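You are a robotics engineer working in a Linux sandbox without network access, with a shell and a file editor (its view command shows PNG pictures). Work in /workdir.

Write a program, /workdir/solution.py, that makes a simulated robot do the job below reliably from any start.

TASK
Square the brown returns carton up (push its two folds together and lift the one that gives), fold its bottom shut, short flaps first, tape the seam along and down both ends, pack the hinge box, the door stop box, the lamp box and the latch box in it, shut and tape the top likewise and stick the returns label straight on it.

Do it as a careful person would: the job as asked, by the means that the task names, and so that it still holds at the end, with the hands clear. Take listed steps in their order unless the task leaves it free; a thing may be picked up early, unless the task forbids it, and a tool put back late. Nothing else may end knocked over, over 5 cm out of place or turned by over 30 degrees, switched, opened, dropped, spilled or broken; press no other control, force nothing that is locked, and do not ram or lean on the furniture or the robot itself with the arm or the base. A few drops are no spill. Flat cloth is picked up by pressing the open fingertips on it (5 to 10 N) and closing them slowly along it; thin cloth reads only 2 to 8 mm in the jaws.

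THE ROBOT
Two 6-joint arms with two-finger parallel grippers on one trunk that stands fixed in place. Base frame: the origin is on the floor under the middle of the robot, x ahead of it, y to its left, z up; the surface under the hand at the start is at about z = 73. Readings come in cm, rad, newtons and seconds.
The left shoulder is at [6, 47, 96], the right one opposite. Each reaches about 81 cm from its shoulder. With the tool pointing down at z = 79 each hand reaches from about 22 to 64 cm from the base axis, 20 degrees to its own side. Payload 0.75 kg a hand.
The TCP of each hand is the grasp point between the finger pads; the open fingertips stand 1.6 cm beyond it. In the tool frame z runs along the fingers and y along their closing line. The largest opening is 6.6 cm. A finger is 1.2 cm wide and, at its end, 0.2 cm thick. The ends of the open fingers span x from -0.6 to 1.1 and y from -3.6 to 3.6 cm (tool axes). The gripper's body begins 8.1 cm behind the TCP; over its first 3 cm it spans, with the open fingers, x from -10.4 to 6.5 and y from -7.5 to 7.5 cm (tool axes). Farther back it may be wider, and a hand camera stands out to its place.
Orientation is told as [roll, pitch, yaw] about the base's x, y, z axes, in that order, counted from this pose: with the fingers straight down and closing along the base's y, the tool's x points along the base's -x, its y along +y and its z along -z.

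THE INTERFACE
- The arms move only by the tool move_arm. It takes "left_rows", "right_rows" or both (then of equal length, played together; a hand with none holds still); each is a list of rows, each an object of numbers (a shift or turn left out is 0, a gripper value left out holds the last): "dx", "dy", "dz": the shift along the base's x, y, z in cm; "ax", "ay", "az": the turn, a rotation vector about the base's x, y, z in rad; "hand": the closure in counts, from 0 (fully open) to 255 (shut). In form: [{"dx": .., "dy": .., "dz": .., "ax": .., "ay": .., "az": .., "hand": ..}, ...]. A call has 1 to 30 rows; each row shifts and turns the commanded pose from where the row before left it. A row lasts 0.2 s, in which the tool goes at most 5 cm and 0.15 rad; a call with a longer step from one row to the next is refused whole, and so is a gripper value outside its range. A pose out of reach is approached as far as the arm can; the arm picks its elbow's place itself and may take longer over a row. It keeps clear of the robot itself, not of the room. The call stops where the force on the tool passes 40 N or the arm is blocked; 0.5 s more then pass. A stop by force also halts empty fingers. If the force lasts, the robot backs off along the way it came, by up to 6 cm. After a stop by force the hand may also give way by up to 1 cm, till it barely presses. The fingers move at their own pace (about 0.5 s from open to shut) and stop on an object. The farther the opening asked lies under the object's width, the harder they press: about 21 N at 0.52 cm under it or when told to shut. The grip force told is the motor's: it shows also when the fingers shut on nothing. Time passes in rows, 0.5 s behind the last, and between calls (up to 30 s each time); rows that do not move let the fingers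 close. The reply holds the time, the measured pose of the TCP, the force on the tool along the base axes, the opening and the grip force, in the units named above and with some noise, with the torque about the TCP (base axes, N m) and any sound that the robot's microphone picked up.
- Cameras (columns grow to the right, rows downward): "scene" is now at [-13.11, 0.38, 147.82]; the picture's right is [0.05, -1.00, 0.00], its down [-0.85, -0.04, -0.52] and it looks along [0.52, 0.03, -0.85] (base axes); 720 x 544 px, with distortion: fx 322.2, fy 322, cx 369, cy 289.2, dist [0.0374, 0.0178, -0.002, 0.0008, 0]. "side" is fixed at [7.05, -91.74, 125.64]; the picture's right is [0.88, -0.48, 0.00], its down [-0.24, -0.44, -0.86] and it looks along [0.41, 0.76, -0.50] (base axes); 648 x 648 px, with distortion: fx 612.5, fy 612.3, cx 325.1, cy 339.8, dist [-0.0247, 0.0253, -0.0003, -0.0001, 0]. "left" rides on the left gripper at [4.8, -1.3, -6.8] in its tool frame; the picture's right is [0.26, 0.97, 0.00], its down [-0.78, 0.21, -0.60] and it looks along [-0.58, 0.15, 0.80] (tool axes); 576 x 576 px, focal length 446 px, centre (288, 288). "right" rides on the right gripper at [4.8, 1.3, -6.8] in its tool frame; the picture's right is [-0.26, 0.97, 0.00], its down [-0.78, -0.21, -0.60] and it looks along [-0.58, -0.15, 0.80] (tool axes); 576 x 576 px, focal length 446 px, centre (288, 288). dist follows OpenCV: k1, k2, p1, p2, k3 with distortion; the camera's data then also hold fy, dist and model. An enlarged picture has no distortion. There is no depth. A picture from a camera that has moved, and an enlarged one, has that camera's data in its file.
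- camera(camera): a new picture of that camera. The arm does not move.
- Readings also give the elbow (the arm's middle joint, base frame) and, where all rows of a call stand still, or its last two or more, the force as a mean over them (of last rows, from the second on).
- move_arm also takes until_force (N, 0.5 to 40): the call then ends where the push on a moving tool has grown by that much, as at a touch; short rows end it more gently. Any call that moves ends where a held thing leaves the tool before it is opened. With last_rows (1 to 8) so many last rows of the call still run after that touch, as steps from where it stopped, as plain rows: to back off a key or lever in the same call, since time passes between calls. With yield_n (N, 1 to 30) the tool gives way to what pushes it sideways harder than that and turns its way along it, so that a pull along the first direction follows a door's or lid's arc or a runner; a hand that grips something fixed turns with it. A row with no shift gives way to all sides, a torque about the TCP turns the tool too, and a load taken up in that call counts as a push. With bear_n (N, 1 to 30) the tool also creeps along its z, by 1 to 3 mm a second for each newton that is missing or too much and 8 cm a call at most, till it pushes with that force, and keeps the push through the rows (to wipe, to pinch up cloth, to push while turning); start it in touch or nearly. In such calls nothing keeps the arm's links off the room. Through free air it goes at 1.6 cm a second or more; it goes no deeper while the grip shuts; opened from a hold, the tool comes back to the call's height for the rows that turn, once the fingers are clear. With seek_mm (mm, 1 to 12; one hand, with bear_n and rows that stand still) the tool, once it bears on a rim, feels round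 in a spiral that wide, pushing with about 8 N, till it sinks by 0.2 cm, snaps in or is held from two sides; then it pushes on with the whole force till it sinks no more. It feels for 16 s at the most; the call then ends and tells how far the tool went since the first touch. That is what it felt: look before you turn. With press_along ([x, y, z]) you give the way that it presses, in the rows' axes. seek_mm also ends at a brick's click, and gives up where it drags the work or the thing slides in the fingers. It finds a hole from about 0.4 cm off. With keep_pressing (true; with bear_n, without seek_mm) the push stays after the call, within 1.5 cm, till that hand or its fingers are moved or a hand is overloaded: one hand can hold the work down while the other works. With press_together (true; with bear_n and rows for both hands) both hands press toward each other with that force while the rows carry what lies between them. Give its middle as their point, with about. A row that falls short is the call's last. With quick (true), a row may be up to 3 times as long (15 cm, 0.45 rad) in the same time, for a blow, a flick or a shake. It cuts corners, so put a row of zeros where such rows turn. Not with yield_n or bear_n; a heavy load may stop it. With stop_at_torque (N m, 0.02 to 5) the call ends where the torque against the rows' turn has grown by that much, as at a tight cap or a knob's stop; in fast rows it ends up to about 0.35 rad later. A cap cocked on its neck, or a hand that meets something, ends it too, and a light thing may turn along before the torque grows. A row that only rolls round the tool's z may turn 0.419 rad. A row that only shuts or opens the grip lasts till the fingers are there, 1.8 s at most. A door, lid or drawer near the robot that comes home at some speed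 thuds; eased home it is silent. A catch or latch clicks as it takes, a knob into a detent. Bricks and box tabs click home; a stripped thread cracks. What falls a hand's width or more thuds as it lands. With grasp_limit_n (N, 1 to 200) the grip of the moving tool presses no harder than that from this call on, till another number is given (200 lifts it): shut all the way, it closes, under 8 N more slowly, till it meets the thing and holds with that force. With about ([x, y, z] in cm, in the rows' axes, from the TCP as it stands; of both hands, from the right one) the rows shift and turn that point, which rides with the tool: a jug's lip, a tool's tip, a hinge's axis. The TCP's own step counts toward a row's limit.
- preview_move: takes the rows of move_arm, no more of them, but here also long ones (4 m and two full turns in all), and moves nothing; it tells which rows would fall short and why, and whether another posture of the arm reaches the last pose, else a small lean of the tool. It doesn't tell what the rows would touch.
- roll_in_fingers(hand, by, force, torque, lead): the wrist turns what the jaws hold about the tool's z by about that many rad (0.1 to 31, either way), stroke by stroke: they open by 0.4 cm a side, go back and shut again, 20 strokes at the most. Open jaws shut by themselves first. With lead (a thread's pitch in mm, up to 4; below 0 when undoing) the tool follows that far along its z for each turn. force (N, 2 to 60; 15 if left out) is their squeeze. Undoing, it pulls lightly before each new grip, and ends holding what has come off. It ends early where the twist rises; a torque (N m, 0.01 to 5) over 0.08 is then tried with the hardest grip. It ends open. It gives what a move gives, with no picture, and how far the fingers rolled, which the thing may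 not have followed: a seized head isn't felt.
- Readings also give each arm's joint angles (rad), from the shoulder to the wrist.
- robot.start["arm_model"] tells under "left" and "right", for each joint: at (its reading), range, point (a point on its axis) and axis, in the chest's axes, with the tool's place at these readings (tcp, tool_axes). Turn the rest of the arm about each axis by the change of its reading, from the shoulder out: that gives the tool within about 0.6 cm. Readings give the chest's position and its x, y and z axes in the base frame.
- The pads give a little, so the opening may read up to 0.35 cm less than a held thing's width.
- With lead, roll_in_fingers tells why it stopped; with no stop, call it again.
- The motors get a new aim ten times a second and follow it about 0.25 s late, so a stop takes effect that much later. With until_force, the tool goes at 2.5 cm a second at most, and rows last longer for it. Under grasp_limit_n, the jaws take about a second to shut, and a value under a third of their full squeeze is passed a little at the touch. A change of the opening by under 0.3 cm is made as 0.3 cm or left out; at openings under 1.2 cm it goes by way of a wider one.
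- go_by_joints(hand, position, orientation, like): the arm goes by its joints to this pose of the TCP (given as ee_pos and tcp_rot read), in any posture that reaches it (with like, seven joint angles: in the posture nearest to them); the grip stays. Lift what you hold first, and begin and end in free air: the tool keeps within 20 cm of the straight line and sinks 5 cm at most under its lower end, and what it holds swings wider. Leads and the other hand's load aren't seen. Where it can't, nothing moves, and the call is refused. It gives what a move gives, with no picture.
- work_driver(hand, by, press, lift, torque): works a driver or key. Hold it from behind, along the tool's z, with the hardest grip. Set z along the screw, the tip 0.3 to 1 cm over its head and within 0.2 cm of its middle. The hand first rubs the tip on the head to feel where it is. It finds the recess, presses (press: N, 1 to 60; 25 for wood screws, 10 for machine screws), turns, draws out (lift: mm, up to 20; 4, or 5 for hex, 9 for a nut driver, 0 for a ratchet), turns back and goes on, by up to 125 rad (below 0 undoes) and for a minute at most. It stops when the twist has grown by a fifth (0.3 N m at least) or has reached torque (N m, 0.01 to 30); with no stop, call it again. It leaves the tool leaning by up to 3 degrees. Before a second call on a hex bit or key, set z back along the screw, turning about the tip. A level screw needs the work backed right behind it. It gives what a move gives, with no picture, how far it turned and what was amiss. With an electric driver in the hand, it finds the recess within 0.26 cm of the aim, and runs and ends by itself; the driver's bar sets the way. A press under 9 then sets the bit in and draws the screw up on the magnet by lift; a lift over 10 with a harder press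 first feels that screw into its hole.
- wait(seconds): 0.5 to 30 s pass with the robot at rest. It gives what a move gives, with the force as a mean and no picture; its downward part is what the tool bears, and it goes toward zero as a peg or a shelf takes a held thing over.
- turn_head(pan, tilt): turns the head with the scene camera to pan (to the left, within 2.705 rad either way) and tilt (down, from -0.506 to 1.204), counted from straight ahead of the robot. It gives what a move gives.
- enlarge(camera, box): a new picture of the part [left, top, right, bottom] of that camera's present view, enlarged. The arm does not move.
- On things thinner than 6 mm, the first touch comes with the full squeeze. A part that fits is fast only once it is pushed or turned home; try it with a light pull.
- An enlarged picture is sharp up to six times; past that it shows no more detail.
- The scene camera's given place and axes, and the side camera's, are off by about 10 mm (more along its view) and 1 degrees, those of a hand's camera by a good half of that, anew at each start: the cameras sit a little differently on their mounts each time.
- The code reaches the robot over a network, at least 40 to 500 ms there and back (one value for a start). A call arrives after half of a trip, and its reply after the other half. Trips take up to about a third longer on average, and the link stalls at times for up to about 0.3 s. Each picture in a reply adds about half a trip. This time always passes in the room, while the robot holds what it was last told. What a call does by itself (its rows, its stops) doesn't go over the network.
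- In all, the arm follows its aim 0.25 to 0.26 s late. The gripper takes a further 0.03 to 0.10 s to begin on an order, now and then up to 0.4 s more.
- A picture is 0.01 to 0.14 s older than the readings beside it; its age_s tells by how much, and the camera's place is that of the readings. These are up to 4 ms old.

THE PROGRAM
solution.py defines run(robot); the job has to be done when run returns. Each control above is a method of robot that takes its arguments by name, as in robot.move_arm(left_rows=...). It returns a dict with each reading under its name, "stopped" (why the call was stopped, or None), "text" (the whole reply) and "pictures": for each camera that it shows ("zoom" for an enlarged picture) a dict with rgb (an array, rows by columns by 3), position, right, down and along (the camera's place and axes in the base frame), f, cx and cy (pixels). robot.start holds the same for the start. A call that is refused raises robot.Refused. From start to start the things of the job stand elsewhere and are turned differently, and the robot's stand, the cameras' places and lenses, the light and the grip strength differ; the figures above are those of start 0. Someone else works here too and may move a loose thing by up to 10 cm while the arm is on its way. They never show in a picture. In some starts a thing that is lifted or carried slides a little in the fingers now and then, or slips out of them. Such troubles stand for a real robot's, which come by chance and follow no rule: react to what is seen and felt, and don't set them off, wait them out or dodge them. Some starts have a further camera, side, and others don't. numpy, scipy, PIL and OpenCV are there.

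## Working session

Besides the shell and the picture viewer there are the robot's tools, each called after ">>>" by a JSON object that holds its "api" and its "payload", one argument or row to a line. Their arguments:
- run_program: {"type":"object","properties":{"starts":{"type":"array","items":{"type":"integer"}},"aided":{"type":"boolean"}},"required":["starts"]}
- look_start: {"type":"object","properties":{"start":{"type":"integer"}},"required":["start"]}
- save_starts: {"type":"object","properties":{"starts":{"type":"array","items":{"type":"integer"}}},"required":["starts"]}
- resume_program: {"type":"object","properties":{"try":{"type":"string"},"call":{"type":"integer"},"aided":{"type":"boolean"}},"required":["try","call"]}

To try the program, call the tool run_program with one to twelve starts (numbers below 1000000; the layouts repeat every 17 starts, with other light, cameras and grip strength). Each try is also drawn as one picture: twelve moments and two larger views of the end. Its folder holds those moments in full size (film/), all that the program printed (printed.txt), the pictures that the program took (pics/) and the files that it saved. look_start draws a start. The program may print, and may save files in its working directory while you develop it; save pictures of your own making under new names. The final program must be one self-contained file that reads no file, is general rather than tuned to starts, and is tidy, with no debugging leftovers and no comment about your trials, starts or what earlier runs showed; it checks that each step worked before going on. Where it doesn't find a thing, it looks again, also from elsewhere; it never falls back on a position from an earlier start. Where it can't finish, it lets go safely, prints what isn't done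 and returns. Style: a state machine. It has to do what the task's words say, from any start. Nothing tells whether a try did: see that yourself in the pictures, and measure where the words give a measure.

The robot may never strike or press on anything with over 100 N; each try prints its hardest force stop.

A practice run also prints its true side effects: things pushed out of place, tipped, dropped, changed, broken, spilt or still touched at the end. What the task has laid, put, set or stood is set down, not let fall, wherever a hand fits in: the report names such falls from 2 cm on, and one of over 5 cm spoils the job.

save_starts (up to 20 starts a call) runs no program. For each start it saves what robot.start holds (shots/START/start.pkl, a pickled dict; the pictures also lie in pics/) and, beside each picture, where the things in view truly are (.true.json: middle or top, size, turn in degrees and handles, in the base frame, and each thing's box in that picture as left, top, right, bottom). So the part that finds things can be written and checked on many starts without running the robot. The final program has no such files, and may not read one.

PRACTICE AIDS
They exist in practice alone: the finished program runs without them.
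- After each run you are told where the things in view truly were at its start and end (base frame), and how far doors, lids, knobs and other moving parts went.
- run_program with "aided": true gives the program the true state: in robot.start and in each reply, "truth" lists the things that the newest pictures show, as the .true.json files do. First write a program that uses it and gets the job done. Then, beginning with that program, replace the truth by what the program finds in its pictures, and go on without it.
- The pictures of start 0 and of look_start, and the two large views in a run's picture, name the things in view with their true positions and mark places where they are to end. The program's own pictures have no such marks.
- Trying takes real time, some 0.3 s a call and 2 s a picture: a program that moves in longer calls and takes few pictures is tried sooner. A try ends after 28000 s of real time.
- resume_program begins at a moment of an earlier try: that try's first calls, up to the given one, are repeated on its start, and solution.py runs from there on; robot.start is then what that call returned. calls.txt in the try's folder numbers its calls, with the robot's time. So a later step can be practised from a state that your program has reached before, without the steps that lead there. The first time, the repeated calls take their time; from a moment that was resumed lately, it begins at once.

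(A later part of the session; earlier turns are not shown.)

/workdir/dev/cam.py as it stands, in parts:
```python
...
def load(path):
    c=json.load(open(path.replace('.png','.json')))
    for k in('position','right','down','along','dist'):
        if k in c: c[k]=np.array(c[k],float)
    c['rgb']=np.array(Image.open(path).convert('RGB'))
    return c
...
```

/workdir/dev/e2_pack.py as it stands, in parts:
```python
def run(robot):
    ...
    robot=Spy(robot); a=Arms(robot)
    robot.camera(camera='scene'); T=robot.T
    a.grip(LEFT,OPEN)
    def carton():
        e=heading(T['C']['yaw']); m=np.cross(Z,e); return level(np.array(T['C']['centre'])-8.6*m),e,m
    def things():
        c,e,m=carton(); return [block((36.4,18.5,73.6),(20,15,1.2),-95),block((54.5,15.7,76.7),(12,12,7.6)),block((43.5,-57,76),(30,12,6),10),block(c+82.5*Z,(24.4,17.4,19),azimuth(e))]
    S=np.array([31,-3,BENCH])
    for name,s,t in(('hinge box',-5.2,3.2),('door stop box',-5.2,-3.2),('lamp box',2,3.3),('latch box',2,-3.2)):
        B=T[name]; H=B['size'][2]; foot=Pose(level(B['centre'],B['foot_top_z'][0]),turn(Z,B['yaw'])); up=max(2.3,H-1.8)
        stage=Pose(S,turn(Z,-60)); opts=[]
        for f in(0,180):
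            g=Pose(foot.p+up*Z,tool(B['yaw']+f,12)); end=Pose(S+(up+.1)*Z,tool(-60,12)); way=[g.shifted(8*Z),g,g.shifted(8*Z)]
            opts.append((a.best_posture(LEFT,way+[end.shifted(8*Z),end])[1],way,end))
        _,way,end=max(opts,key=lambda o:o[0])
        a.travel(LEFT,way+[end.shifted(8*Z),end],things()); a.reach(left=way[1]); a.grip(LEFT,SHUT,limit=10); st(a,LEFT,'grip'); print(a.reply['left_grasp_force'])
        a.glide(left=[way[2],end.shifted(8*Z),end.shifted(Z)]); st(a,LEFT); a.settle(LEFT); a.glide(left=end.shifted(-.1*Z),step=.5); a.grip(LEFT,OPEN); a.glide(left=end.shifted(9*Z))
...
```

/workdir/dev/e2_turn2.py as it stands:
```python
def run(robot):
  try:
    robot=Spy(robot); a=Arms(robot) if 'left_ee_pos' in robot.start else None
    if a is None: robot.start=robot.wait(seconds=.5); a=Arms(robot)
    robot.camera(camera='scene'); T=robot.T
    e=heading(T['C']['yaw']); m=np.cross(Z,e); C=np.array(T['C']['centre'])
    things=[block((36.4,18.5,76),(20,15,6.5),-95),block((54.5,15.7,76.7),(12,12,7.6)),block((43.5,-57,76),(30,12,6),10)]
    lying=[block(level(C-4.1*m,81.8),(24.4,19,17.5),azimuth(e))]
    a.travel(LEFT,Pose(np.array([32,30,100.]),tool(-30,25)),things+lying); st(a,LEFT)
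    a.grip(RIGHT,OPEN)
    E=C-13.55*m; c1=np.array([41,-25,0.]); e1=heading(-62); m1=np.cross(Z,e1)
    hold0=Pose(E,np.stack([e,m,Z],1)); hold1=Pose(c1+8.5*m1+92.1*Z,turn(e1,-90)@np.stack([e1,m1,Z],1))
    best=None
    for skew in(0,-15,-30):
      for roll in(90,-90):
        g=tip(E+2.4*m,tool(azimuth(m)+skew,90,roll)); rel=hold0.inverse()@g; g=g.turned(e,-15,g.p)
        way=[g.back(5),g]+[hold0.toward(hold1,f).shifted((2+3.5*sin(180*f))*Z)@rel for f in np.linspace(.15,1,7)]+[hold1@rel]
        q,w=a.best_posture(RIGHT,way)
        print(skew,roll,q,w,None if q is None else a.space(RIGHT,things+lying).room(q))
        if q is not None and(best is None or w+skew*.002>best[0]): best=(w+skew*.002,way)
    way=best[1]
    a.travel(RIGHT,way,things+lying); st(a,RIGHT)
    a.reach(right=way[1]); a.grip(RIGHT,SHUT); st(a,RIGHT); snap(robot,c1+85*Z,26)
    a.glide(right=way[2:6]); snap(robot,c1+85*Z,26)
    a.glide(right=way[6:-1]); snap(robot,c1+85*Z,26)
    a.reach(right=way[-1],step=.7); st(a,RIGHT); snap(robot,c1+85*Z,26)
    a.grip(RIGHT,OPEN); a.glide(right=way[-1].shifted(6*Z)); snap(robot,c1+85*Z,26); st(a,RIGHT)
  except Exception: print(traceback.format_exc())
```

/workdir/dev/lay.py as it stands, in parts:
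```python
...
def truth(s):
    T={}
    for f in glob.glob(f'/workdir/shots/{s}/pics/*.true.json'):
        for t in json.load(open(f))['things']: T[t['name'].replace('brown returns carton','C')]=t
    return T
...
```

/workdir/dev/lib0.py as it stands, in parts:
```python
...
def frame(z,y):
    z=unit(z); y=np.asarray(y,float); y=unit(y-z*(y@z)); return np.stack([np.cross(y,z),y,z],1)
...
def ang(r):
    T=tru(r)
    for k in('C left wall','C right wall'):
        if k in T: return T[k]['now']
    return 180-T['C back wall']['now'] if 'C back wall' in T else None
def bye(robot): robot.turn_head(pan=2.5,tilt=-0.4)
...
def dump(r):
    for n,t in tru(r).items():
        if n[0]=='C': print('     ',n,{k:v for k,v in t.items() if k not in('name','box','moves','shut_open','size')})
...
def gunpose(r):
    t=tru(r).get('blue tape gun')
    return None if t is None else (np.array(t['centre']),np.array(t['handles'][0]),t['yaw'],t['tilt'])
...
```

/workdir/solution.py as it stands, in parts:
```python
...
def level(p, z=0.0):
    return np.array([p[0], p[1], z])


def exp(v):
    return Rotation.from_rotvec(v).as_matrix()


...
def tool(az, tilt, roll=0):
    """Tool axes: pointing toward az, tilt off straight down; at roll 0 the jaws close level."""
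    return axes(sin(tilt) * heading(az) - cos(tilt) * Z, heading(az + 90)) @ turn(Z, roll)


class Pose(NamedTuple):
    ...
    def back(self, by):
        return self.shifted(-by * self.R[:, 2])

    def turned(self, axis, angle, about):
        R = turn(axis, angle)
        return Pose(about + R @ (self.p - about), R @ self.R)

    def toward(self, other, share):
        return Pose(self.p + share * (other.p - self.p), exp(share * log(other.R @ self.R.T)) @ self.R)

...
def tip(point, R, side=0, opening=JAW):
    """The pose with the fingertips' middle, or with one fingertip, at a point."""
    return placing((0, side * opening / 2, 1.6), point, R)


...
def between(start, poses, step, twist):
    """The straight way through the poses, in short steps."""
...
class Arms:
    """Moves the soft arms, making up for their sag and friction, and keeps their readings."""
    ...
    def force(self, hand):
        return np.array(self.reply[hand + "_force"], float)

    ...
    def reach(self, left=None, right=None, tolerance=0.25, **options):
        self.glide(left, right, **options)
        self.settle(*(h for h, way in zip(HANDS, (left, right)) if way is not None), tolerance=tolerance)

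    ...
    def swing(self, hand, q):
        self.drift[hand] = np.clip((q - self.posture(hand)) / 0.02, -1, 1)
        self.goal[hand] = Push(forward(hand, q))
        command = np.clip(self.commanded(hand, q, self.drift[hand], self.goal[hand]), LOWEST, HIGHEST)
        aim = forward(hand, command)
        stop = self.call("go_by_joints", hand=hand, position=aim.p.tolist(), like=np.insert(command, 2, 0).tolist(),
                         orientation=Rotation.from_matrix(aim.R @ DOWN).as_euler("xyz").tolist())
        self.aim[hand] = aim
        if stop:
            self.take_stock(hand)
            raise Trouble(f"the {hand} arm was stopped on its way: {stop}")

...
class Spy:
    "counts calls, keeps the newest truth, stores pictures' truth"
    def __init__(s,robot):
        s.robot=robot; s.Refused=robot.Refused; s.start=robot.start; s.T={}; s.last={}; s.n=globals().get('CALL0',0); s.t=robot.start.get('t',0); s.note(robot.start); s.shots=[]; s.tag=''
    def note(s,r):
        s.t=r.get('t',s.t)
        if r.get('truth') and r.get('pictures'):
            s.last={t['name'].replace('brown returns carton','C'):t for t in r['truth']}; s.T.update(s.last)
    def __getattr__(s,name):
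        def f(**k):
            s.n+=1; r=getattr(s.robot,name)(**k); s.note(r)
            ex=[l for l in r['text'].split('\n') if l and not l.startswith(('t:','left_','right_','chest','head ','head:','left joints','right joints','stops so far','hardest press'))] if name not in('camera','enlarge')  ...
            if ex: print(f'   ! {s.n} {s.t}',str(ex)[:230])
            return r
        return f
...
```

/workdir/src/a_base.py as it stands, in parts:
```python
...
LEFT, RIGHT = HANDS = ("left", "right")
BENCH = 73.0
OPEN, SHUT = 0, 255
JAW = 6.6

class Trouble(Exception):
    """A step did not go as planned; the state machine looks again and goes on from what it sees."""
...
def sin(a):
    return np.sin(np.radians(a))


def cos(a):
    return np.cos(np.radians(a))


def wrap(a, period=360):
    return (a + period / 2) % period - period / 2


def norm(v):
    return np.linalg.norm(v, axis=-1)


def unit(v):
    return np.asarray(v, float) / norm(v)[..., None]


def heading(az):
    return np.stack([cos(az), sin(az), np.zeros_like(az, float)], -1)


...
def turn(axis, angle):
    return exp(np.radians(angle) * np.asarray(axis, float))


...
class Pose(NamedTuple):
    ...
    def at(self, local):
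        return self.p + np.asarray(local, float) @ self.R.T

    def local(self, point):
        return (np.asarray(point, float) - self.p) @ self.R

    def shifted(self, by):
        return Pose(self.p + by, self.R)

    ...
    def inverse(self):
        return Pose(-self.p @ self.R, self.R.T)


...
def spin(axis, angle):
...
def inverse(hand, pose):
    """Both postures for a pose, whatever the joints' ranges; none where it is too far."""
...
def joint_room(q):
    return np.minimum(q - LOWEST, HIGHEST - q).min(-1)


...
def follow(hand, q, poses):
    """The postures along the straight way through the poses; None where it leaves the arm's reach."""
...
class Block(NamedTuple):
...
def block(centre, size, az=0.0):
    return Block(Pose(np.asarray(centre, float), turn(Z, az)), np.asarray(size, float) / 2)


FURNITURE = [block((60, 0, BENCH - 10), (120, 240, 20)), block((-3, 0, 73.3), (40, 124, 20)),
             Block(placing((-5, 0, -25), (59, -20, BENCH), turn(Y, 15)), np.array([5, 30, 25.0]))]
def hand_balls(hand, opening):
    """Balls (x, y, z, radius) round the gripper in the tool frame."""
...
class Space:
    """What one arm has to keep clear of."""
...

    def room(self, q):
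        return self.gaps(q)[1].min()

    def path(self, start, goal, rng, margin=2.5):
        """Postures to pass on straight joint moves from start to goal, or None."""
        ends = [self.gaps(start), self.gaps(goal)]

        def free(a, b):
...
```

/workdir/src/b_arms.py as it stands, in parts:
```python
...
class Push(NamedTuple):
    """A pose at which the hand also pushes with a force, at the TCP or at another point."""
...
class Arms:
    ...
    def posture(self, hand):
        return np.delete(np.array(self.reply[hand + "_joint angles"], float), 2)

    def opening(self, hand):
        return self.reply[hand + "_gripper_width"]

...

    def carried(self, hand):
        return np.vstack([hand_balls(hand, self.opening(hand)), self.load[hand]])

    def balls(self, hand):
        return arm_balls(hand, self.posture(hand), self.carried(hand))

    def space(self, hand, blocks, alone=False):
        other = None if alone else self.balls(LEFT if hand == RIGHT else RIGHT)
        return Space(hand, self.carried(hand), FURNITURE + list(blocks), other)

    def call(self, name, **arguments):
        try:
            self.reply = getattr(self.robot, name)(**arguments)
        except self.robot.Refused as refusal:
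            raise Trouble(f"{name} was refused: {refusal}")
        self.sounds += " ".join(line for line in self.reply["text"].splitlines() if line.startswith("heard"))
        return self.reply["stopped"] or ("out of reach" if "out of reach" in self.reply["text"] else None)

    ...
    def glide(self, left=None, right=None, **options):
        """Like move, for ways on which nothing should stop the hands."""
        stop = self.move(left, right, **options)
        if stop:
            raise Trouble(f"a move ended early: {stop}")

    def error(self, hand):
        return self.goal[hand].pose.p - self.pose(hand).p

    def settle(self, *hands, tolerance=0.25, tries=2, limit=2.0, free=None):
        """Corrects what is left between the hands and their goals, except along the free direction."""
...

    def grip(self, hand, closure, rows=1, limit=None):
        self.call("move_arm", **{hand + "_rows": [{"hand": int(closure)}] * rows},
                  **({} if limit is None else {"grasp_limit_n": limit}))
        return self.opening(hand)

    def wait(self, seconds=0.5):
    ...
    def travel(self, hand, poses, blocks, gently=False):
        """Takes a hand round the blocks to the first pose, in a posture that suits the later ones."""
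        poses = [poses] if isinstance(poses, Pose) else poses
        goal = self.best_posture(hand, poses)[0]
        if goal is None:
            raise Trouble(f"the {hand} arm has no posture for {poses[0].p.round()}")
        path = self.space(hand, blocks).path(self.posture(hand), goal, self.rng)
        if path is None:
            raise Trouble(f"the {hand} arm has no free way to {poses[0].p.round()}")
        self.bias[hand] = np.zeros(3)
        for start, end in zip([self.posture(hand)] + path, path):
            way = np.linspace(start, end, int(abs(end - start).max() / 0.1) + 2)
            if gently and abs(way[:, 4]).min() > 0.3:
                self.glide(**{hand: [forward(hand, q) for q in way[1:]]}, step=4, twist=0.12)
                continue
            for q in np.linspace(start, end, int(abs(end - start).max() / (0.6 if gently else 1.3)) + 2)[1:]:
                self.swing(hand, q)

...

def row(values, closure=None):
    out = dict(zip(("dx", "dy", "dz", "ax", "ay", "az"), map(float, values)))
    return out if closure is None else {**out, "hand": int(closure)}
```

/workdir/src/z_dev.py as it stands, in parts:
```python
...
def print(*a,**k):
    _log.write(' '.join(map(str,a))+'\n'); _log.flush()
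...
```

```bash
cd /workdir && cat > src/c_things.py <<'E'


# ---------------------------------------------------------------- the things of the job

LONG, WIDE, FLAP, CARD = 24.0, 17.0, 8.5, 0.35
WALL = np.array([10.1, 10.1, 9.4, 9.4])
SPAN = np.array([LONG, LONG, WIDE, WIDE])
PANEL_HALVES = np.vstack([np.c_[SPAN + CARD, WALL, [CARD] * 4]] + [np.c_[SPAN - 0.6, [FLAP] * 4, [CARD] * 4]] * 2) / 2
CORNERS = np.array([(-1, -1), (1, -1), (1, 1), (-1, 1)])


class Carton(NamedTuple):
    """The tube's middle and turn, its corner angle, and the flaps at the end being worked on and at the other end.

    Its axes are e (along the long walls, to the right), m (from the near wall to the far one) and u (toward the end
    being worked on). At roll 0 that end is up, at roll 90 it faces the robot. A flap is shut at 90.
    """
    x: float
    y: float
    yaw: float
    roll: float = 0.0
    corner: float = 90.0
    near: float = 0.0
    far: float = 0.0
    left: float = 0.0
    right: float = 0.0
    other_near: float = 0.0
    other_far: float = 0.0
    other_left: float = 0.0
    other_right: float = 0.0

    @property
    def pose(self):
        return Pose(carton_panels(np.array(self))[0][:4].mean(0), turn(Z, self.yaw) @ turn(X, self.roll))

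    @property
    def e(self):
        return heading(self.yaw)

    @property
    def m(self):
        return heading(self.yaw + 90)

    @property
    def lid(self):
        """The frame in the middle of the working end, level with the hinges of its long flaps."""
        return self.pose @ Pose(WALL[0] / 2 * Z, np.eye(3))

    def but(self, **changes):
        return self._replace(**changes)

    def turned_over(self):
        return Carton(self.x, self.y, self.yaw, wrap(self.roll + 180), 180 - self.corner, self.other_far,
                      self.other_near, self.other_left, self.other_right, self.far, self.near, self.left, self.right)

    def blocks(self):
        return [Block(Pose(p, R), half) for p, R, half in zip(*carton_panels(np.array(self)), PANEL_HALVES)]


def carton_panels(v):
    """Middles and axes (along, across, outward) of the 4 walls and 8 flaps, for one carton or many, on the bench."""
    c, s, zero = cos(v[..., 4]), sin(v[..., 4]), np.zeros_like(v[..., 4])
    d, side = np.stack([c, s, zero], -1), np.stack([-s, c, zero], -1)
    e, m, u = (np.broadcast_to(a, d.shape) for a in (X, Y, Z))
    along, out, up = np.stack([e, e, d, d], -2), np.stack([-m, m, side, -side], -2), np.stack([u] * 4, -2)
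    wall = np.stack([-WIDE * d, WIDE * d, -LONG * e, LONG * e], -2) / 2 + CARD / 2 * out
    middles, frames = [wall], [np.stack([along, up, out], -1)]
    for end, angle in ((up, v[..., 5:9, None]), (-up, v[..., 9:13, None])):
        across = cos(angle) * end - sin(angle) * out
        middles.append(wall + WALL[:, None] / 2 * end + FLAP / 2 * across)
        frames.append(np.stack([along, across, cos(angle) * out + sin(angle) * end], -1))
    R = spin(2, np.radians(v[..., 2])) @ spin(0, np.radians(v[..., 3]))
    middles, frames = np.concatenate(middles, -2) @ np.swapaxes(R, -1, -2), R[..., None, :, :] @ np.concatenate(frames, -3)
    lowest = (middles[..., 2] - (abs(frames[..., 2, :]) * PANEL_HALVES).sum(-1)).min(-1)
    return middles + np.stack([v[..., 0], v[..., 1], BENCH - lowest], -1)[..., None, :], frames


BOXES = {"hinge box": (6.4, 4.0, 3.0), "door stop box": (6.0, 4.0, 4.0), "lamp box": (5.0, 4.4, 5.8),
         "latch box": (6.6, 3.6, 3.4)}
TRAY, TRAY_FLOOR = (20.0, 15.0, 1.2), 0.4
FEEDER, LABEL, LABEL_AHEAD = (11.8, 12.0, 7.5), (11.4, 7.6), 2.6

# The tape gun's frame lies in the middle of its handle: x toward the head, y to the side of the roll.
GUN_HEIGHT = 2.9
ROLL, ROLL_RADIUS = np.array([13.3, 3.25, 0]), 5.3
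ROLLER, ROLLER_RADIUS = np.array([23.35, -3.3, 0]), 1.2
GUN_BALLS = np.array([(-4.5, 0, 0, 1.9), (-1.5, 0, 0, 1.9), (*ROLL, 5.9), (19.5, -1, 0, 3), (22.8, -2.4, 1.4, 2),
                      (22.8, -2.4, -1.4, 2)])


def standing(foot, size):
    """The block of a thing that stands on the origin of its frame."""
    return Block(foot.shifted(size[2] / 2 * Z), np.array(size) / 2)


def gun_blocks(gun):
    parts = [block((0, 0, 0), (12, 2, 3.2)), block((20, -1.5, 0), (9, 5, 5.8))]
    parts += [block(ROLL, (10.6, 5.3, 5.4), az) for az in (0, 60, 120)]
    return [Block(gun @ part.pose, part.half) for part in parts]


def feeder_blocks(label):
    """The feeder under a label, whose x points away from the edge that stands free."""
    return [Block(label @ Pose(np.array([LABEL_AHEAD, 0, -FEEDER[2] / 2]), np.eye(3)), np.array(FEEDER) / 2),
            Block(label, np.array([*LABEL, 0.2]) / 2)]


def gap_between(points, blocks):
    """The least distance from the points to the blocks; below 0 inside one."""
    out = np.array([abs(b.pose.local(points)) - b.half for b in blocks])
    return (norm(np.maximum(out, 0)) + np.minimum(out.max(-1), 0)).min()


def outline(carton):
    """Points along the edges of all panels."""
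    rim = np.concatenate([np.linspace(a, b, 6, endpoint=False) for a, b in zip(CORNERS, np.roll(CORNERS, -1, 0))])
    return np.concatenate([b.pose.at(np.c_[rim * b.half[:2], np.zeros(len(rim))]) for b in carton.blocks()])
E
python3 - <<'E'
import re
s=open('/workdir/src/a_base.py').read()
s=s.replace('''    def room(self, q):
        return self.gaps(q)[1].min()
''','''    def room(self, q):
        """The least gap, but for that between the fingers and the bench."""
        gaps = self.gaps(q)[1]
        gaps[..., :8, 0] = np.inf
        return gaps.min()
''')
open('/workdir/src/a_base.py','w').write(s)
s=open('/workdir/src/b_arms.py').read()
s=s.replace('''    def carried(self, hand):
        return np.vstack([hand_balls(hand, self.opening(hand)), self.load[hand]])
''','''    def carried(self, hand, opening=None):
        return np.vstack([hand_balls(hand, self.opening(hand) if opening is None else opening), self.load[hand]])
''')
s=s.replace('''    def space(self, hand, blocks, alone=False):
        other = None if alone else self.balls(LEFT if hand == RIGHT else RIGHT)
        return Space(hand, self.carried(hand), FURNITURE + list(blocks), other)
''','''    def room(self, hand, poses, blocks, opening=JAW):
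        """How well a hand can go through the poses: its least gap, or less where a joint comes near its end."""
        space = Space(hand, self.carried(hand, opening), FURNITURE + list(blocks))
        ways = [follow(hand, q, poses[1:]) for q in inverse(hand, poses[0])]
        return max((min(space.room(way), 12 * joint_room(way).min()) for way in ways if way is not None), default=-99)
''')
s=s.replace('''        path = self.space(hand, blocks).path(self.posture(hand), goal, self.rng)
''','''        space = Space(hand, self.carried(hand), FURNITURE + list(blocks), self.balls(LEFT if hand == RIGHT else RIGHT))
        path = space.path(self.posture(hand), goal, self.rng)
''')
s=s.replace('''    def grip(self, hand, closure, rows=1, limit=None):
        self.call("move_arm", **{hand + "_rows": [{"hand": int(closure)}] * rows},
                  **({} if limit is None else {"grasp_limit_n": limit}))
        return self.opening(hand)
''','''    def press(self, hand, pose, force, point=None, within=2.0):
        """Pushes on from a pose till the hand bears with the force; gives the pose at which it does."""
        way, gone = unit(force), 0.0
        for _ in range(8):
            self.glide(**{hand: Push(pose.shifted(gone * way), force, point)}, step=0.5)
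            ahead = -self.error(hand) @ way
            gone += ahead
            if abs(ahead) < 0.12:
                return pose.shifted(gone * way)
            if gone > within:
                break
        raise Trouble(f"the {hand} hand finds nothing to press on")

    def track(self, hand, pushes, tolerance=0.5, tries=2, limit=2.5):
        """Goes through pushes one by one, and pushes harder or less where the hand stays off them."""
        for push in pushes:
            self.glide(**{hand: push}, step=1.5)
            self.settle(hand, tolerance=tolerance, tries=tries, limit=limit)

    def grip(self, hand, opening, limit=200):
        """Sets the jaws to an opening, or shuts them with a force up to the limit; gives the opening reached."""
        self.call("move_arm", **{hand + "_rows": [{"hand": closure(opening)}]}, grasp_limit_n=limit)
        return self.opening(hand)
''')
s=s.replace('''def row(values, closure=None):
    out = dict(zip(("dx", "dy", "dz", "ax", "ay", "az"), map(float, values)))
    return out if closure is None else {**out, "hand": int(closure)}
''','''def closure(opening):
    return int(np.clip(255 * (1 - opening / JAW), 0, 255))


def row(values, opening=None):
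    out = dict(zip(("dx", "dy", "dz", "ax", "ay", "az"), map(float, values)))
    return out if opening is None else {**out, "hand": closure(opening)}
''')
open('/workdir/src/b_arms.py','w').write(s)
s=open('/workdir/src/a_base.py').read()
s=s.replace("OPEN, SHUT = 0, 255\n","")
open('/workdir/src/a_base.py','w').write(s)
E
grep -n "C inside\|inside" shots/0/pics/*scene.true.json | head -2; python3 - <<'E'
import json,glob
T=json.load(open(glob.glob('/workdir/shots/0/pics/*scene.true.json')[0])); print([k for k in T]); 
for t in T['things']:
    if 'label' in t['name'] or 'tray' in t['name']: print(t)
E
```

```text
1:{"time_s": 0.0, "things": [{"name": "brown returns carton", "centre": [37.9, -21.5, 73.2], "size": [24.0, 10.1, 0.4], "yaw": -76.0, "tilt": 0, "foot_top_z": [73.0, 73.3]}, {"name": "hinge box", "centre": [30.6, 16.3, 74.9], "size": [6.4, 4.0, 3.0], "yaw": -87.0, "tilt": 0, "foot_top_z": [73.4, 76.4], "box": [297, 278, 324, 297]}, {"name": "brown returns carton inside", "top": [33.5, -22.6, 81.8], "size": [22.8, 15.8], "yaw": -76.0}, {"name": "door stop box", "centre": [31.1, 6.1, 75.4], "size": [6.0, 4.0, 4.0], "yaw": -87.0, "tilt": 0, "foot_top_z": [73.4, 77.4], "box": [337, 277, 361, 297]}, {"name": "lamp box", "centre": [38.4, 16.7, 76.3], "size": [5.0, 4.4, 5.8], "yaw": -87.0, "tilt": 0, "foot_top_z": [73.4, 79.2], "box": [302, 248, 324, 274]}, {"name": "latch box", "centre": [39.1, 6.6, 75.1], "size": [6.6, 3.6, 3.4], "yaw": -87.0, "tilt": 0, "foot_top_z": [73.4, 76.8], "box": [338, 255, 362, 272]}, {"name": "returns label", "centre": [50.4, 1.5, 80.5], "size": [7.6, 11.4, 0.0], "yaw": -61.0, "tilt": 0, "foot_top_z": [80.4, 80.6], "box": [351, 204, 392, 239]}, {"name": "brown returns carton left wall", "centre": [37.0, -18.1, 73.9], "moves": "turns", "axis":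 [-0.97, -0.23, 0.0], "pivot": [39.0, -26.4, 74.0], "now": 2.0, "shut_open": [90.0, 0.0], "box": [404, 258, 475, 297]}, {"name": "brown returns carton left bottom flap", "centre": [28.3, -20.2, 73.9], "handles": [[25.6, -23.7, 74.0]], "moves": "turns", "axis": [0.23, -0.97, 0.03], "pivot": [32.5, -19.2, 73.9], "now": 0.0, "shut_open": [90.0, 0.0], "box": [415, 286, 485, 325]}, {"name": "brown returns carton front bottom flap", "centre": [28.8, -23.7, 73.2], "handles": [[24.5, -20.8, 73.2]], "moves": "turns", "axis": [-0.23, 0.97, 0.0], "pivot": [33.0, -22.7, 73.2], "now": 0.0, "shut_open": [90.0, 0.0], "box": [415, 288, 512, 325]}, {"name": "brown returns carton left top flap", "centre": [45.8, -16.0, 73.9], "handles": [[49.2, -15.2, 73.9]], "moves": "turns", "axis": [-0.23, 0.97, -0.03], "pivot": [41.6, -17.0, 73.9], "now": 0.0, "shut_open": [90.0, 0.0], "box": [399, 235, 462, 268]}, {"name": "brown returns carton front top flap", "centre": [47.0, -19.3, 73.2], "handles": [[50.4, -18.5, 73.2]], "moves": "turns", "axis": [0.23, -0.97, 0.0], "pivot": [42.8, -20.4, 73.2], "now": 0.0, "shut_open": [90.0, 0.0], "box": [399, 236, 464, 267]}, {"name": "spares tray", "centre": [34.9, 11.3, 73.6], "size": [20.0, 15.0, 1.2], "yaw": -87.0, "tilt": 0, "foot_top_z": [73.0, 74.2], "box": [292, 255, 368, 303]}, {"name": "label feeder", "centre": [52.7, 2.8, 76.7], "size": [12.0, 11.8, 7.5], "yaw": -61.0, "tilt": 0, "foot_top_z": [73.0, 80.5], "box": [340, 198, 394, 250]}, {"name": "brown returns carton back wall", "centre": [41.9, -38.1, 74.2], "moves": "turns", "axis": [-0.97, -0.23, 0.0], "pivot": [44.7, -49.7, 74.0], "now": 178.0, "shut_open": [90.0, 0.0], "box": [462, 245, 561, 287]}, {"name": "brown returns carton back bottom flap", "centre": [32.7, -40.3, 74.2], "handles": [[30.3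, -44.9, 74.2]], "moves": "turns", "axis": [0.23, -0.97, 0.0], "pivot": [36.9, -39.2, 74.2], "now": 0.0, "shut_open": [90.0, 0.0], "box": [477, 274, 576, 316]}]}
['time_s', 'things']
{'name': 'returns label', 'centre': [50.4, 1.5, 80.5], 'size': [7.6, 11.4, 0.0], 'yaw': -61.0, 'tilt': 0, 'foot_top_z': [80.4, 80.6], 'box': [351, 204, 392, 239]}
{'name': 'spares tray', 'centre': [34.9, 11.3, 73.6], 'size': [20.0, 15.0, 1.2], 'yaw': -87.0, 'tilt': 0, 'foot_top_z': [73.0, 74.2], 'box': [292, 255, 368, 303]}
{'name': 'label feeder', 'centre': [52.7, 2.8, 76.7], 'size': [12.0, 11.8, 7.5], 'yaw': -61.0, 'tilt': 0, 'foot_top_z': [73.0, 80.5], 'box': [340, 198, 394, 250]}
```

```bash
cd /workdir && cat > src/e_job.py <<'E'


# ---------------------------------------------------------------- the job

PARK = {LEFT: Pose(np.array([27, 50, 101.0]), tool(0, 10)), RIGHT: Pose(np.array([27, -54, 101.0]), tool(0, 10))}
FLAT = dict(roll=90, corner=2)
PINCH_X = 45.0


class Work:
    """What all steps share: the arms, the eyes, and what is known of the things."""

    def __init__(self, robot):
        self.arms = Arms(robot)
        self.eyes = Eyes(self.arms)
        self.carton = self.home = self.gun = self.gun_home = self.tray = self.label = None
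        self.boxes, self.packed = {}, []
        self.upright = False

    def others(self, *without):
        """The blocks of everything on the bench but the carton."""
        blocks = [standing(foot, BOXES[name]) for name, foot in self.boxes.items() if name not in without]
        blocks += [standing(self.tray, TRAY)] + feeder_blocks(self.label)[:1 if "label" in without else 2]
        return blocks + ([] if self.gun is None or "gun" in without else gun_blocks(self.gun))

    def travel(self, hand, poses, *without, gently=False):
        self.arms.travel(hand, poses, self.others(*without) + self.carton.blocks(), gently)

    def park(self, *hands):
        for hand in hands or HANDS:
            if norm(self.arms.pose(hand).p - PARK[hand].p) > 3:
                self.travel(hand, PARK[hand])

    def look(self, **doubts):
        self.carton = self.eyes.carton(self.carton, **doubts)
        return self.carton

    def best(self, what, options, worth):
        """The option of most worth; a worth well below 0 means that it would run into something."""
        value, option = max(((worth(option), option) for option in options), key=lambda pair: pair[0])
        if value < -1.5:
            raise Trouble(f"no room to {what}")
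        return option


class Opening(Work):
    """From the flat carton to a square tube that stands with its bottom flaps up."""

    def fold_poses(self, carton):
        """The left fingertips as a stop at the left fold, and the right ones beside the right fold."""
        middle = level(carton.pose.p, BENCH) - 2 * carton.m
        return (tip(middle - 21.4 * carton.e, tool(carton.yaw + 10, 28, 90)),
                tip(middle + 22.1 * carton.e + 0.2 * Z, tool(carton.yaw + 180, 9, 180)))

    def opening_room(self, carton):
        stop, pusher = self.fold_poses(carton)
        return min(self.arms.room(LEFT, [stop.shifted(2 * carton.e), stop], self.others(), 0),
                   self.arms.room(RIGHT, [pusher], self.others()), gap_between(outline(carton), self.others()))

    def drag_flat(self):
        """Draws the flat carton to where both hands get at its folds."""
        now = self.look(place=4, yaw=8)
        places = [now.but(x=x, y=y, yaw=yaw) for x in np.arange(PINCH_X, 35, -2) for y in np.arange(-34, -12, 1.5)
                  for yaw in (-90, -82)]
        goal = self.best("open the carton", places, lambda c: min(self.opening_room(c), 2.2) - 0.04 * (PINCH_X - c.x)
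                         - 0.03 * abs(c.yaw + 90) - 0.02 * abs(c.y - now.y))
        if self.opening_room(now) > min(self.opening_room(goal), 1.8) - 0.7 and abs(now.yaw + 88) < 10 \
                and now.x < PINCH_X + 1:
            return self.open_up
        start, end = (tip(level(c.pose.p, BENCH + 1.2) + 3 * c.e, tool(c.yaw + 90, 4)) for c in (now, goal))
        self.arms.grip(RIGHT, JAW)
        self.travel(RIGHT, [start.shifted(5 * Z), start, end])
        self.arms.reach(right=start.shifted(0.6 * Z))
        start = self.arms.press(RIGHT, start, -5 * Z)
        end = Pose(level(end.p, start.p[2]), end.R)
        self.arms.glide(right=Push(end, -5 * Z + 2 * unit(end.p - start.p)), step=1, twist=0.04)
        self.arms.glide(right=end.shifted(6 * Z))
        self.carton = goal
        self.park(RIGHT)
        return self.drag_flat

    def open_up(self):
        """Pushes the two folds together and lifts the right one, which gives."""
        arms, carton = self.arms, self.carton
        stop, pusher = self.fold_poses(carton)
        e = carton.e
        arms.grip(LEFT, 0)
        arms.grip(RIGHT, JAW)
        self.travel(LEFT, [stop.shifted(9 * Z), stop, stop.shifted(2 * e)])
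        self.travel(RIGHT, [pusher.shifted(9 * Z), pusher, pusher.shifted(-13 * e + 16 * Z)])
        self.unmoved(carton)
        arms.reach(left=stop.shifted(0.8 * Z), right=pusher.shifted(0.8 * Z))
        stop = arms.press(LEFT, stop, -4 * Z)
        pusher = arms.press(RIGHT, pusher, -4 * Z).shifted(0.3 * Z)
        arms.glide(right=pusher.shifted(0.5 * Z))
        arms.reach(right=pusher, tolerance=0.1)
        arms.glide(left=Push(stop, -5 * Z + 4 * e), right=pusher.shifted(-2 * e), step=0.5)
        pusher = arms.press(RIGHT, pusher.shifted(-2 * e), -12 * e, within=4)
        swing = [pusher.shifted(WIDE * ((cos(a) - 1) * e + sin(a) * Z)) for a in range(80)]
        arms.glide(right=[Push(swing[a], -12 * e) for a in (3, 6, 10, 14)], step=0.3)
        arms.glide(right=[Push(swing[a], -12 * e * max(0, 1 - (a - 14) / 24)) for a in range(20, 75, 6)], step=1)
        arms.glide(right=[swing[a].shifted((74 - a) / 22 * e) for a in range(66, 10, -8)], step=1.5)
        arms.glide(left=stop.shifted(-0.5 * e + 10 * Z), right=swing[18].shifted(3 * e + 9 * Z))
        self.carton = carton.but(corner=15)
        self.park()
        if self.look(place=2, yaw=5, corner=12).corner < 10:
            raise Trouble("the carton has not opened")
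        return self.push_out

    def unmoved(self, carton):
        seen = self.look(place=4, yaw=8)
        if np.hypot(seen.x - carton.x, seen.y - carton.y) > 0.8 or abs(seen.yaw - carton.yaw) > 4:
            raise Trouble("the carton has been moved")

    def raised_edge(self, carton):
        """The point on the free edge of the far flap that lies abreast of the carton's middle."""
        flap = carton.blocks()[5].pose
        return flap.at((flap.local(carton.pose.p)[0], FLAP / 2, 0))

    def push_out(self):
        """Pushes the half-open carton away from the platform, so that the hand fits in between."""
        now = self.carton
        goal = now.but(x=PINCH_X, yaw=-90)
        if now.x > PINCH_X - 0.8:
            return self.stand_up
        start, end = (tip(self.raised_edge(c) + 1.5 * c.e - 1.1 * c.m - 1.5 * Z, tool(c.yaw + 90, 0))
                      for c in (now, goal))
        start = start.shifted(-1.2 * now.m)
        self.arms.grip(RIGHT, JAW)
        self.travel(RIGHT, [start.shifted(6 * Z), start, end])
        self.arms.reach(right=[start, end], step=1, twist=0.04)
        self.arms.glide(right=[end.shifted(-X), end.shifted(-X + 7 * Z)])
        self.carton = goal
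        self.park(RIGHT)
        self.look(place=3, yaw=8, corner=5)
        return self.push_out

    def far_pinch(self, carton, along, tilt):
        """The right hand holding the far flap of the standing carton from above."""
        wall = carton.blocks()[1].pose
        return Pose(wall.at((along, WALL[1] / 2 + 7.4, 0.9)), tool(carton.yaw + 90, tilt, -90))

    def stand_up(self):
        """Pinches the far flap, lifts the carton by it and stands it on its top flaps."""
        arms, carton = self.arms, self.carton
        edge, m = self.raised_edge(carton), carton.m
        R = tool(carton.yaw + 90, 40, -90)
        under = [tip(edge + ahead * m + up * Z, R, -np.sign(R[2, 1])) for ahead, up in
                 ((-1.2, 6), (-1.2, -1.1), (1.8, -3.3), (2.5, 1.6))]
        hanging = Pose(level(carton.pose.p, 103) - 1.3 * m, tool(carton.yaw + 90, 5, -90))
        rise = [under[-1].toward(hanging, f) for f in np.linspace(0.2, 1, 5)]
        rise = [Pose(level(p.p, under[-1].p[2] + (103 - under[-1].p[2]) * sin(75 * f) / sin(75)), p.R)
                for p, f in zip(rise, np.linspace(0.2, 1, 5))]
        stood = self.home.but(corner=26, far=-12)
        down = self.far_pinch(stood, carton.blocks()[1].pose.local(edge)[0], -10)
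        arms.grip(RIGHT, JAW)
        self.travel(RIGHT, under + rise + [down])
        self.unmoved(carton)
        arms.glide(right=under[1:3], step=1.5)
        arms.glide(right=under[3], step=1)
        if not 0.05 < arms.grip(RIGHT, 0) < 1.5:
            raise Trouble("the far flap is not in the fingers")
        arms.glide(right=rise, step=1.5, twist=0.06)
        arms.glide(right=[down.shifted(3.5 * Z), down], step=1, twist=0.05)
        self.carton = stood
        if abs(self.look(place=3, yaw=10, corner=12, roll=12).roll) > 30:
            raise Trouble("the carton does not stand")
        return self.square_up

    def wall_push(self, carton, gap=0.0):
        """The shut left fingers on the left wall."""
        wall = carton.blocks()[2].pose
        point = wall.at((-3, 2.8, 0.5 + gap))
        return Push(tip(point, tool(carton.yaw + (carton.corner - 100) / 2, 60, 90)), -3 * wall.R[:, 2] * (gap <= 0))

    def square_up(self):
        """With the far flap held, pushes the left wall past square by as much as the creases spring back."""
        arms = self.arms
        along = self.carton.blocks()[1].pose.local(arms.pose(RIGHT).p)[0]
        arms.grip(LEFT, 0)
        self.travel(LEFT, [self.wall_push(self.carton.but(roll=0), 6).pose, self.wall_push(self.home).pose])
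        furthest = 120
        for _ in range(4):
            now = self.carton.but(roll=0)
            way = [Carton(*np.array(now) + min(1, (a - now.corner) / 40) * (np.array(self.home) - now)).but(corner=a)
                   for a in np.linspace(now.corner, furthest, 9)]
            arms.glide(left=self.wall_push(now, 1).pose)
            arms.glide([self.wall_push(c) for c in way], [self.far_pinch(c, along, -3) for c in way], step=1.2)
            self.carton = self.home.but(corner=furthest - 37, far=-10)
            arms.glide([self.wall_push(self.carton, gap).pose for gap in (1, 8)],
                       self.far_pinch(self.carton, along, -3), step=1.2)
            short = 90 - self.look(place=2, yaw=6, corner=10).corner
            if short < 2:
                break
            furthest += min(short, 15)
        arms.grip(RIGHT, 3)
        arms.glide(right=arms.pose(RIGHT).shifted(7 * Z))
        self.park()
        if abs(self.look(place=2, yaw=5, corner=6, flaps=8).corner - 90) > 5:
            raise Trouble("the carton is not square")
        return self.fold_short_flaps
E
cat > src/g_main.py <<'E'


class Job(Opening):
    """The state machine: each state does one step, checks it and names the next state."""

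    def survey(self):
        for hand in HANDS:
            self.arms.travel(hand, PARK[hand], [block((45, 0, 80), (40, 160, 14))])
        self.carton = self.eyes.find_flat_carton()
        self.gun = self.gun_home = self.eyes.gun()
        self.tray, self.label = self.eyes.tray(), self.eyes.label()
        self.boxes = {name: self.eyes.box(name) for name in BOXES}
        self.home = Carton(38.5, max(-21, self.gun.at(ROLL)[1] + 24), -62)
        return self.drag_flat

    def fold_short_flaps(self):
        return None
E
cat > src/z_dev.py <<'E'


# ================================================================ dev only
import pickle, builtins, traceback, warnings, os, time
warnings.filterwarnings('ignore')
np.set_printoptions(precision=1,suppress=True,linewidth=220)
_log=open('log.txt','w')
def print(*a,**k):
    _log.write(' '.join(map(str,a))+'\n'); _log.flush()
class Spy:
    "counts calls, keeps the newest truth, stores pictures' truth"
    def __init__(s,robot):
        s.robot=robot; s.Refused=robot.Refused; s.start=robot.start; s.T={}; s.last={}; s.n=0; s.t=robot.start.get('t',0); s.note(robot.start); s.state=''; s.reply=robot.start
    def note(s,r):
        s.t=r.get('t',s.t)
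        if 'left_ee_pos' in r: s.reply=r
        if r.get('truth') and r.get('pictures'):
            s.last={t['name'].replace('brown returns carton','C'):t for t in r['truth']}; s.T.update(s.last)
    def __getattr__(s,name):
        if name.startswith('__'): raise AttributeError(name)
        def f(**k):
            s.n+=1; r=getattr(s.robot,name)(**k); s.note(r)
            if name in('camera','enlarge'):
                with open('shots.pkl','ab') as o: pickle.dump(dict(n=s.n,state=s.state,call=name,args=k,truth=r.get('truth'),reply={a:b for a,b in s.reply.items() if a.startswith(('left_','right_'))}),o)
                return r
            ex=[l for l in r['text'].split('\n') if l and not l.startswith(('t:','left_','right_','chest','head ','head:','left joints','right joints','stops so far','hardest press'))]
            if ex: print(f'   ! {s.n} {s.t}',str(ex)[:200])
            if TRACE and s.state in TRACE and name!='wait':
                a=s.job.arms; a.reply=r
                for h in HANDS:
                    if h+'_rows' in k or k.get('hand')==h: st(a,h)
            return r
        return f
TRACE=(); STOP=None; RESUME=None; HOOK={}
def st(a,h,tag=''):
    print(f'  {tag} n={a.robot.n} t={a.robot.t} {h[0]} p{a.pose(h).p} err{a.error(h)} P{a.goal[h].force} F{a.force(h)} w{a.opening(h)}')
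def _proj(c,P):
    P=np.asarray(P,float)-c['position']; return np.array([c['f']*(P@c['right'])/(P@c['along'])+c['cx'],c['f']*(P@c['down'])/(P@c['along'])+c['cy']])
def snap(robot,P,rad=20,cam='side'):
    if not hasattr(Spy,'cams'): Spy.cams={}
    if cam not in Spy.cams:
        try: Spy.cams[cam]=robot.start.get('pictures',{}).get(cam) or robot.camera(camera=cam)['pictures'][cam]
        except robot.Refused: Spy.cams[cam]=None
    if Spy.cams[cam] is None: return snap(robot,P,rad,'scene')
    c=Spy.cams[cam]; uv=_proj(c,P); s=c['f']*rad/np.linalg.norm(np.array(P)-c['position']); H,W=c['rgb'].shape[:2]
    return robot.enlarge(camera=cam,box=[int(max(0,uv[0]-1.32*s)),int(max(0,uv[1]-s)),int(min(W,uv[0]+1.32*s)),int(min(H,uv[1]+s))])
def cs_(c): return f'({c.x:.1f},{c.y:.1f}) yaw {c.yaw:.0f} roll {c.roll:.0f} th {c.corner:.1f} N{c.near:.0f} F{c.far:.0f} L{c.left:.0f} R{c.right:.0f} | '+' '.join(f'{x:.0f}' for x in c[9:])
def true_carton(T,guess):
    "the model fitted to the true parts; gives the carton and its height above resting"
    best=None; W=('front','back','left','right')
    for flip,spun in itertools.product((0,1),(0,1)):
        w=list(W)
        if flip: w[:2]=w[1::-1]
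        if spun: w=[w[1],w[0],w[3],w[2]]
        ends=('top','bottom') if flip else('bottom','top')
        names=['C' if x=='front' else f'C {x} wall' for x in w]+[f'C {x} {e} flap' for e in ends for x in w]
        v=np.array(guess,float)
        for k,f in(('C left wall',0),('C right wall',0),('C back wall',1)):
            if k in T: v[4]=180-T[k]['now'] if f!=flip else T[k]['now']
        for i,k in enumerate(names[4:]):
            if k in T: v[5+i]=T[k]['now']
        idx=[i for i,k in enumerate(names) if k in T]
        if len(idx)<3: return guess,0
        P=np.array([T[names[i]]['centre'] for i in idx])
        def f(x): return np.r_[(carton_panels(np.r_[x[:4],v[4:]])[0][idx]+x[4]*Z-P).ravel(),1e-3*(x[2:4]-v[2:4])]
        r=least_squares(f,np.r_[v[:4],0]); cost=r.cost+1e-3*(abs(wrap(r.x[2]-guess.yaw))+abs(wrap(r.x[3]-guess.roll)))
        if best is None or cost<best[0]: best=cost,Carton(*r.x[:2],wrap(r.x[2]),wrap(r.x[3]),*v[4:]),r.x[4]
    return best[1:]
def true_gun(t,G0):
    c,h=np.array(t['centre']),np.array(t['handles'][0])
    def f(x):
        G=exp(x)@G0; u=G[:,0]
        return np.r_[(G@[9.35,1.8,0]-(c-h))/.06,(np.degrees(np.arccos(np.clip(G[2,2],-1,1)))-t['tilt'])/.4,(u[1]*cos(t['yaw'])-u[0]*sin(t['yaw']))/.01,x/.15]
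    return Pose(h,exp(least_squares(f,np.zeros(3)).x)@G0)
class TrueEyes:
    def __init__(s,arms): s.arms=arms
    @property
    def robot(s): return s.arms.robot
    def see(s,P,rad,name):
        snap(s.robot,P,rad,'scene')
        if name not in s.robot.last: s.robot.camera(camera='scene')
        if name not in s.robot.T: raise Trouble(name+' is not in view')
        return s.robot.T[name]
    def carton(s,guess,**doubts):
        snap(s.robot,guess.pose.p,24,'scene'); c,up=true_carton(s.robot.last,guess); print(f'    carton n={s.robot.n}',cs_(c),f'up {up:.1f}'); return c
    def find_flat_carton(s): return s.carton(Carton(42,-22,-90,**FLAT))
    def gun(s,near=None):
        t=s.see((43,-55,76) if near is None else near.at((9,0,0)),20,'blue tape gun'); return Pose(level(t['handles'][0],BENCH+GUN_HEIGHT),turn(Z,t['yaw']))
    def held_gun(s,guess): return true_gun(s.see(guess.at((12,0,0)),17,'blue tape gun'),guess.R)
    def tray(s):
        t=s.see((37,17,74),20,'spares tray'); return Pose(level(t['centre'],BENCH),turn(Z,t['yaw']))
    def label(s,near=None):
        t=s.see((54,12,80) if near is None else near.p,16,'returns label'); return Pose(np.array(t['centre']),turn(Z,t['yaw']+90))
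    def box(s,name,near=None):
        t=s.see((37,17,76) if near is None else near.p,16 if near is None else 10,name); return Pose(level(t['centre'],t['foot_top_z'][0]),turn(Z,t['yaw']))
if 'Eyes' not in globals(): Eyes=TrueEyes
def run(robot):
    robot=Spy(robot)
    if RESUME:
        name,robot.n,robot.T,data=pickle.loads(RESUME); job=Job.__new__(Job); job.__dict__=_thaw(data); job.arms.robot=robot; robot.reply=job.arms.reply
    else: name='survey'; job=Job(robot)
    robot.job=job; state=getattr(job,name); counts={}
    try:
        while state:
            name=robot.state=state.__name__; counts[name]=counts.get(name,0)+1
            job.arms.robot=None; job.arms.reply={k:v for k,v in job.arms.reply.items() if k not in('pictures','truth','arm_model')}
            with open('states.pkl','ab') as o: pickle.dump((name,robot.n,pickle.dumps((name,robot.n,robot.T,_freeze(job.__dict__)))),o)
            job.arms.robot=robot
            print(f'== {name} n={robot.n} t={robot.t}')
            if STOP and STOP(name,job) or counts[name]>LOOPS: break
            if name in HOOK: HOOK[name](job)
            state=job.step(state) if RECOVER else state()
    except Exception:
        print('FAILED',''.join(traceback.format_exc().splitlines(True)[-7:])); snap(robot,(40,-15,85),34)
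        for h in HANDS: st(job.arms,h)
LOOPS=5; RECOVER=False
import io
class _P(pickle.Pickler):
    def persistent_id(s,o):
        return o.__name__ if isinstance(o,type) and globals().get(o.__name__) is o and o.__module__==Pose.__module__ else None
class _U(pickle.Unpickler):
    def persistent_load(s,n): return globals()[n]
def _freeze(o):
    b=io.BytesIO(); _P(b).dump(o); return b.getvalue()
def _thaw(b): return _U(io.BytesIO(b)).load()
E
cat > dev/mx.py <<'E'
# mx.py [RUN STATE [NTH]] : solution.py = src/* + dev/cfg.py; with RUN, prepared for resuming at that state. EYES=1 uses the real eyes
import sys,glob,pickle,os
fs=[f for f in sorted(glob.glob('/workdir/src/*.py')) if os.environ.get('EYES') or '/d_' not in f]
s=''.join(open(f).read() for f in fs)+open('/workdir/dev/cfg.py').read()
if len(sys.argv)>2:
    d=[d for d in sorted(glob.glob('/workdir/runs/*')) if os.path.basename(d).startswith(sys.argv[1])][0]; L=[]
    with open(d+'/states.pkl','rb') as f:
        while True:
            try: L.append(pickle.load(f))
            except EOFError: break
    name,n,b=[x for x in L if x[0]==sys.argv[2]][int(sys.argv[3]) if len(sys.argv)>3 else 0]
    s+=f'\nRESUME={b!r}\n'; print('resume',os.path.basename(d),'call',n)
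open('/workdir/solution.py','w').write(s); compile(s,'s','exec')
E
echo "TRACE=('open_up','stand_up')" > dev/cfg.py
cat > dev/off.py <<'E'
# offline: load the program's modules with a stub robot
import glob,pickle,os,sys,tempfile
os.chdir(tempfile.mkdtemp())
exec(''.join(open(f).read() for f in sorted(glob.glob('/workdir/src/*.py')) if os.environ.get('EYES') or '/d_' not in f))
print=builtins.print
def shots(s):
    import json
    T={}
    for f in glob.glob(f'/workdir/shots/{s}/pics/*.true.json'):
        for t in json.load(open(f))['things']: T[t['name'].replace('brown returns carton','C')]=t
    return T
class Stub:
    class Refused(Exception): pass
    def __init__(s,n=0): s.start=pickle.load(open(f'/workdir/shots/{n}/start.pkl','rb'))
E
cat > dev/t2.py <<'E'
exec(open('/workdir/dev/off.py').read())
GUN={0:(32,-64,11),1:(33,-62,5),2:(34,-56,9),3:(37,-70,8),4:(36,-70,4),5:(40,-63,3),6:(41,-54,3),7:(42,-65,1),8:(36,-47,11),9:(36,-57,11),10:(38,-60,11),11:(34,-69,6),12:(37,-67,5),13:(39,-54,9),14:(34.5,-60.5,11),15:(41,-69,5),16:(45,-49,7)}
def layout(s):
    T=shots(s); j=Job(Stub(s)); g=GUN[s]
    j.gun=j.gun_home=Pose(np.array([g[0],g[1],75.9]),turn(Z,g[2])); f=lambda t,z:Pose(level(t['centre'],z),turn(Z,t['yaw']))
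    j.tray=f(T['spares tray'],73); j.boxes={n:f(T[n],73.4) for n in BOXES}; j.label=f(T['returns label'],80.5).turned(Z,90,np.array(T['returns label']['centre']))
    j.carton=true_carton(T,Carton(42,-22,-90,**FLAT))[0]; j.home=Carton(38.5,max(-21,j.gun.at(ROLL)[1]+24),-62); return j
if __name__=='__main__':
  for s in range(17):
    j=layout(s); now=j.carton; t=time.time()
    places=[now.but(x=x,y=y,yaw=yaw) for x in np.arange(PINCH_X,35,-2) for y in np.arange(-34,-12,1.5) for yaw in(-90,-82)]
    g=max(places,key=lambda c:min(j.opening_room(c),2.2)-0.04*(PINCH_X-c.x)-0.03*abs(c.yaw+90)-0.02*abs(c.y-now.y))
    print(s,cs_(now)[:40],'%.1f'%j.opening_room(now),'->',cs_(g)[:24],'%.1f'%j.opening_room(g),'%.1fs'%(time.time()-t))
E
python3 dev/t2.py
```

```text
0 (39.9,-29.8) yaw -77 roll 90 th 2.0 N0 F 0.1 -> (43.0,-28.0) yaw -82 rol 0.8 0.4s
1 (37.5,-21.9) yaw -93 roll 90 th 2.0 N0 F -0.8 -> (41.0,-25.0) yaw -90 rol 1.2 0.4s
2 (36.9,-17.9) yaw -93 roll 90 th 2.0 N0 F -0.3 -> (37.0,-22.0) yaw -90 rol 1.5 0.4s
3 (47.0,-30.3) yaw -90 roll 90 th 2.0 N0 F -99.0 -> (39.0,-29.5) yaw -82 rol 2.5 0.4s
4 (43.8,-22.4) yaw -106 roll 90 th 2.0 N0  -2.5 -> (41.0,-26.5) yaw -90 rol 2.6 0.4s
5 (46.9,-29.5) yaw -90 roll 90 th 2.0 N0 F -1.4 -> (41.0,-26.5) yaw -90 rol 2.6 0.4s
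6 (44.0,-20.9) yaw -89 roll 90 th 2.0 N0 F -0.3 -> (37.0,-23.5) yaw -82 rol 1.7 0.4s
7 (46.8,-33.2) yaw -78 roll 90 th 2.0 N0 F -99.0 -> (37.0,-31.0) yaw -90 rol 1.8 0.4s
8 (38.7,-13.6) yaw -84 roll 90 th 2.0 N0 F -0.1 -> (39.0,-13.0) yaw -90 rol 0.5 0.4s
9 (42.9,-21.3) yaw -91 roll 90 th 2.0 N0 F 0.4 -> (41.0,-20.5) yaw -90 rol 0.7 0.4s
10 (45.5,-21.3) yaw -96 roll 90 th 2.0 N0 F 0.2 -> (37.0,-26.5) yaw -82 rol 1.5 0.4s
11 (44.7,-33.6) yaw -65 roll 90 th 2.0 N0 F -1.4 -> (43.0,-29.5) yaw -82 rol 1.6 0.4s
12 (44.8,-25.6) yaw -96 roll 90 th 2.0 N0 F 0.8 -> (45.0,-26.5) yaw -90 rol 1.2 0.4s
13 (47.5,-23.9) yaw -107 roll 90 th 2.0 N0  -99.0 -> (37.0,-22.0) yaw -82 rol 1.7 0.4s
14 (42.0,-20.3) yaw -90 roll 90 th 2.0 N0 F 1.2 -> (37.0,-25.0) yaw -90 rol 2.5 0.4s
15 (45.1,-23.5) yaw -90 roll 90 th 2.0 N0 F 1.8 -> (43.0,-25.0) yaw -90 rol 2.6 0.4s
16 (46.0,-19.6) yaw -77 roll 90 th 2.0 N0 F -2.0 -> (45.0,-14.5) yaw -90 rol 3.6 0.4s
```

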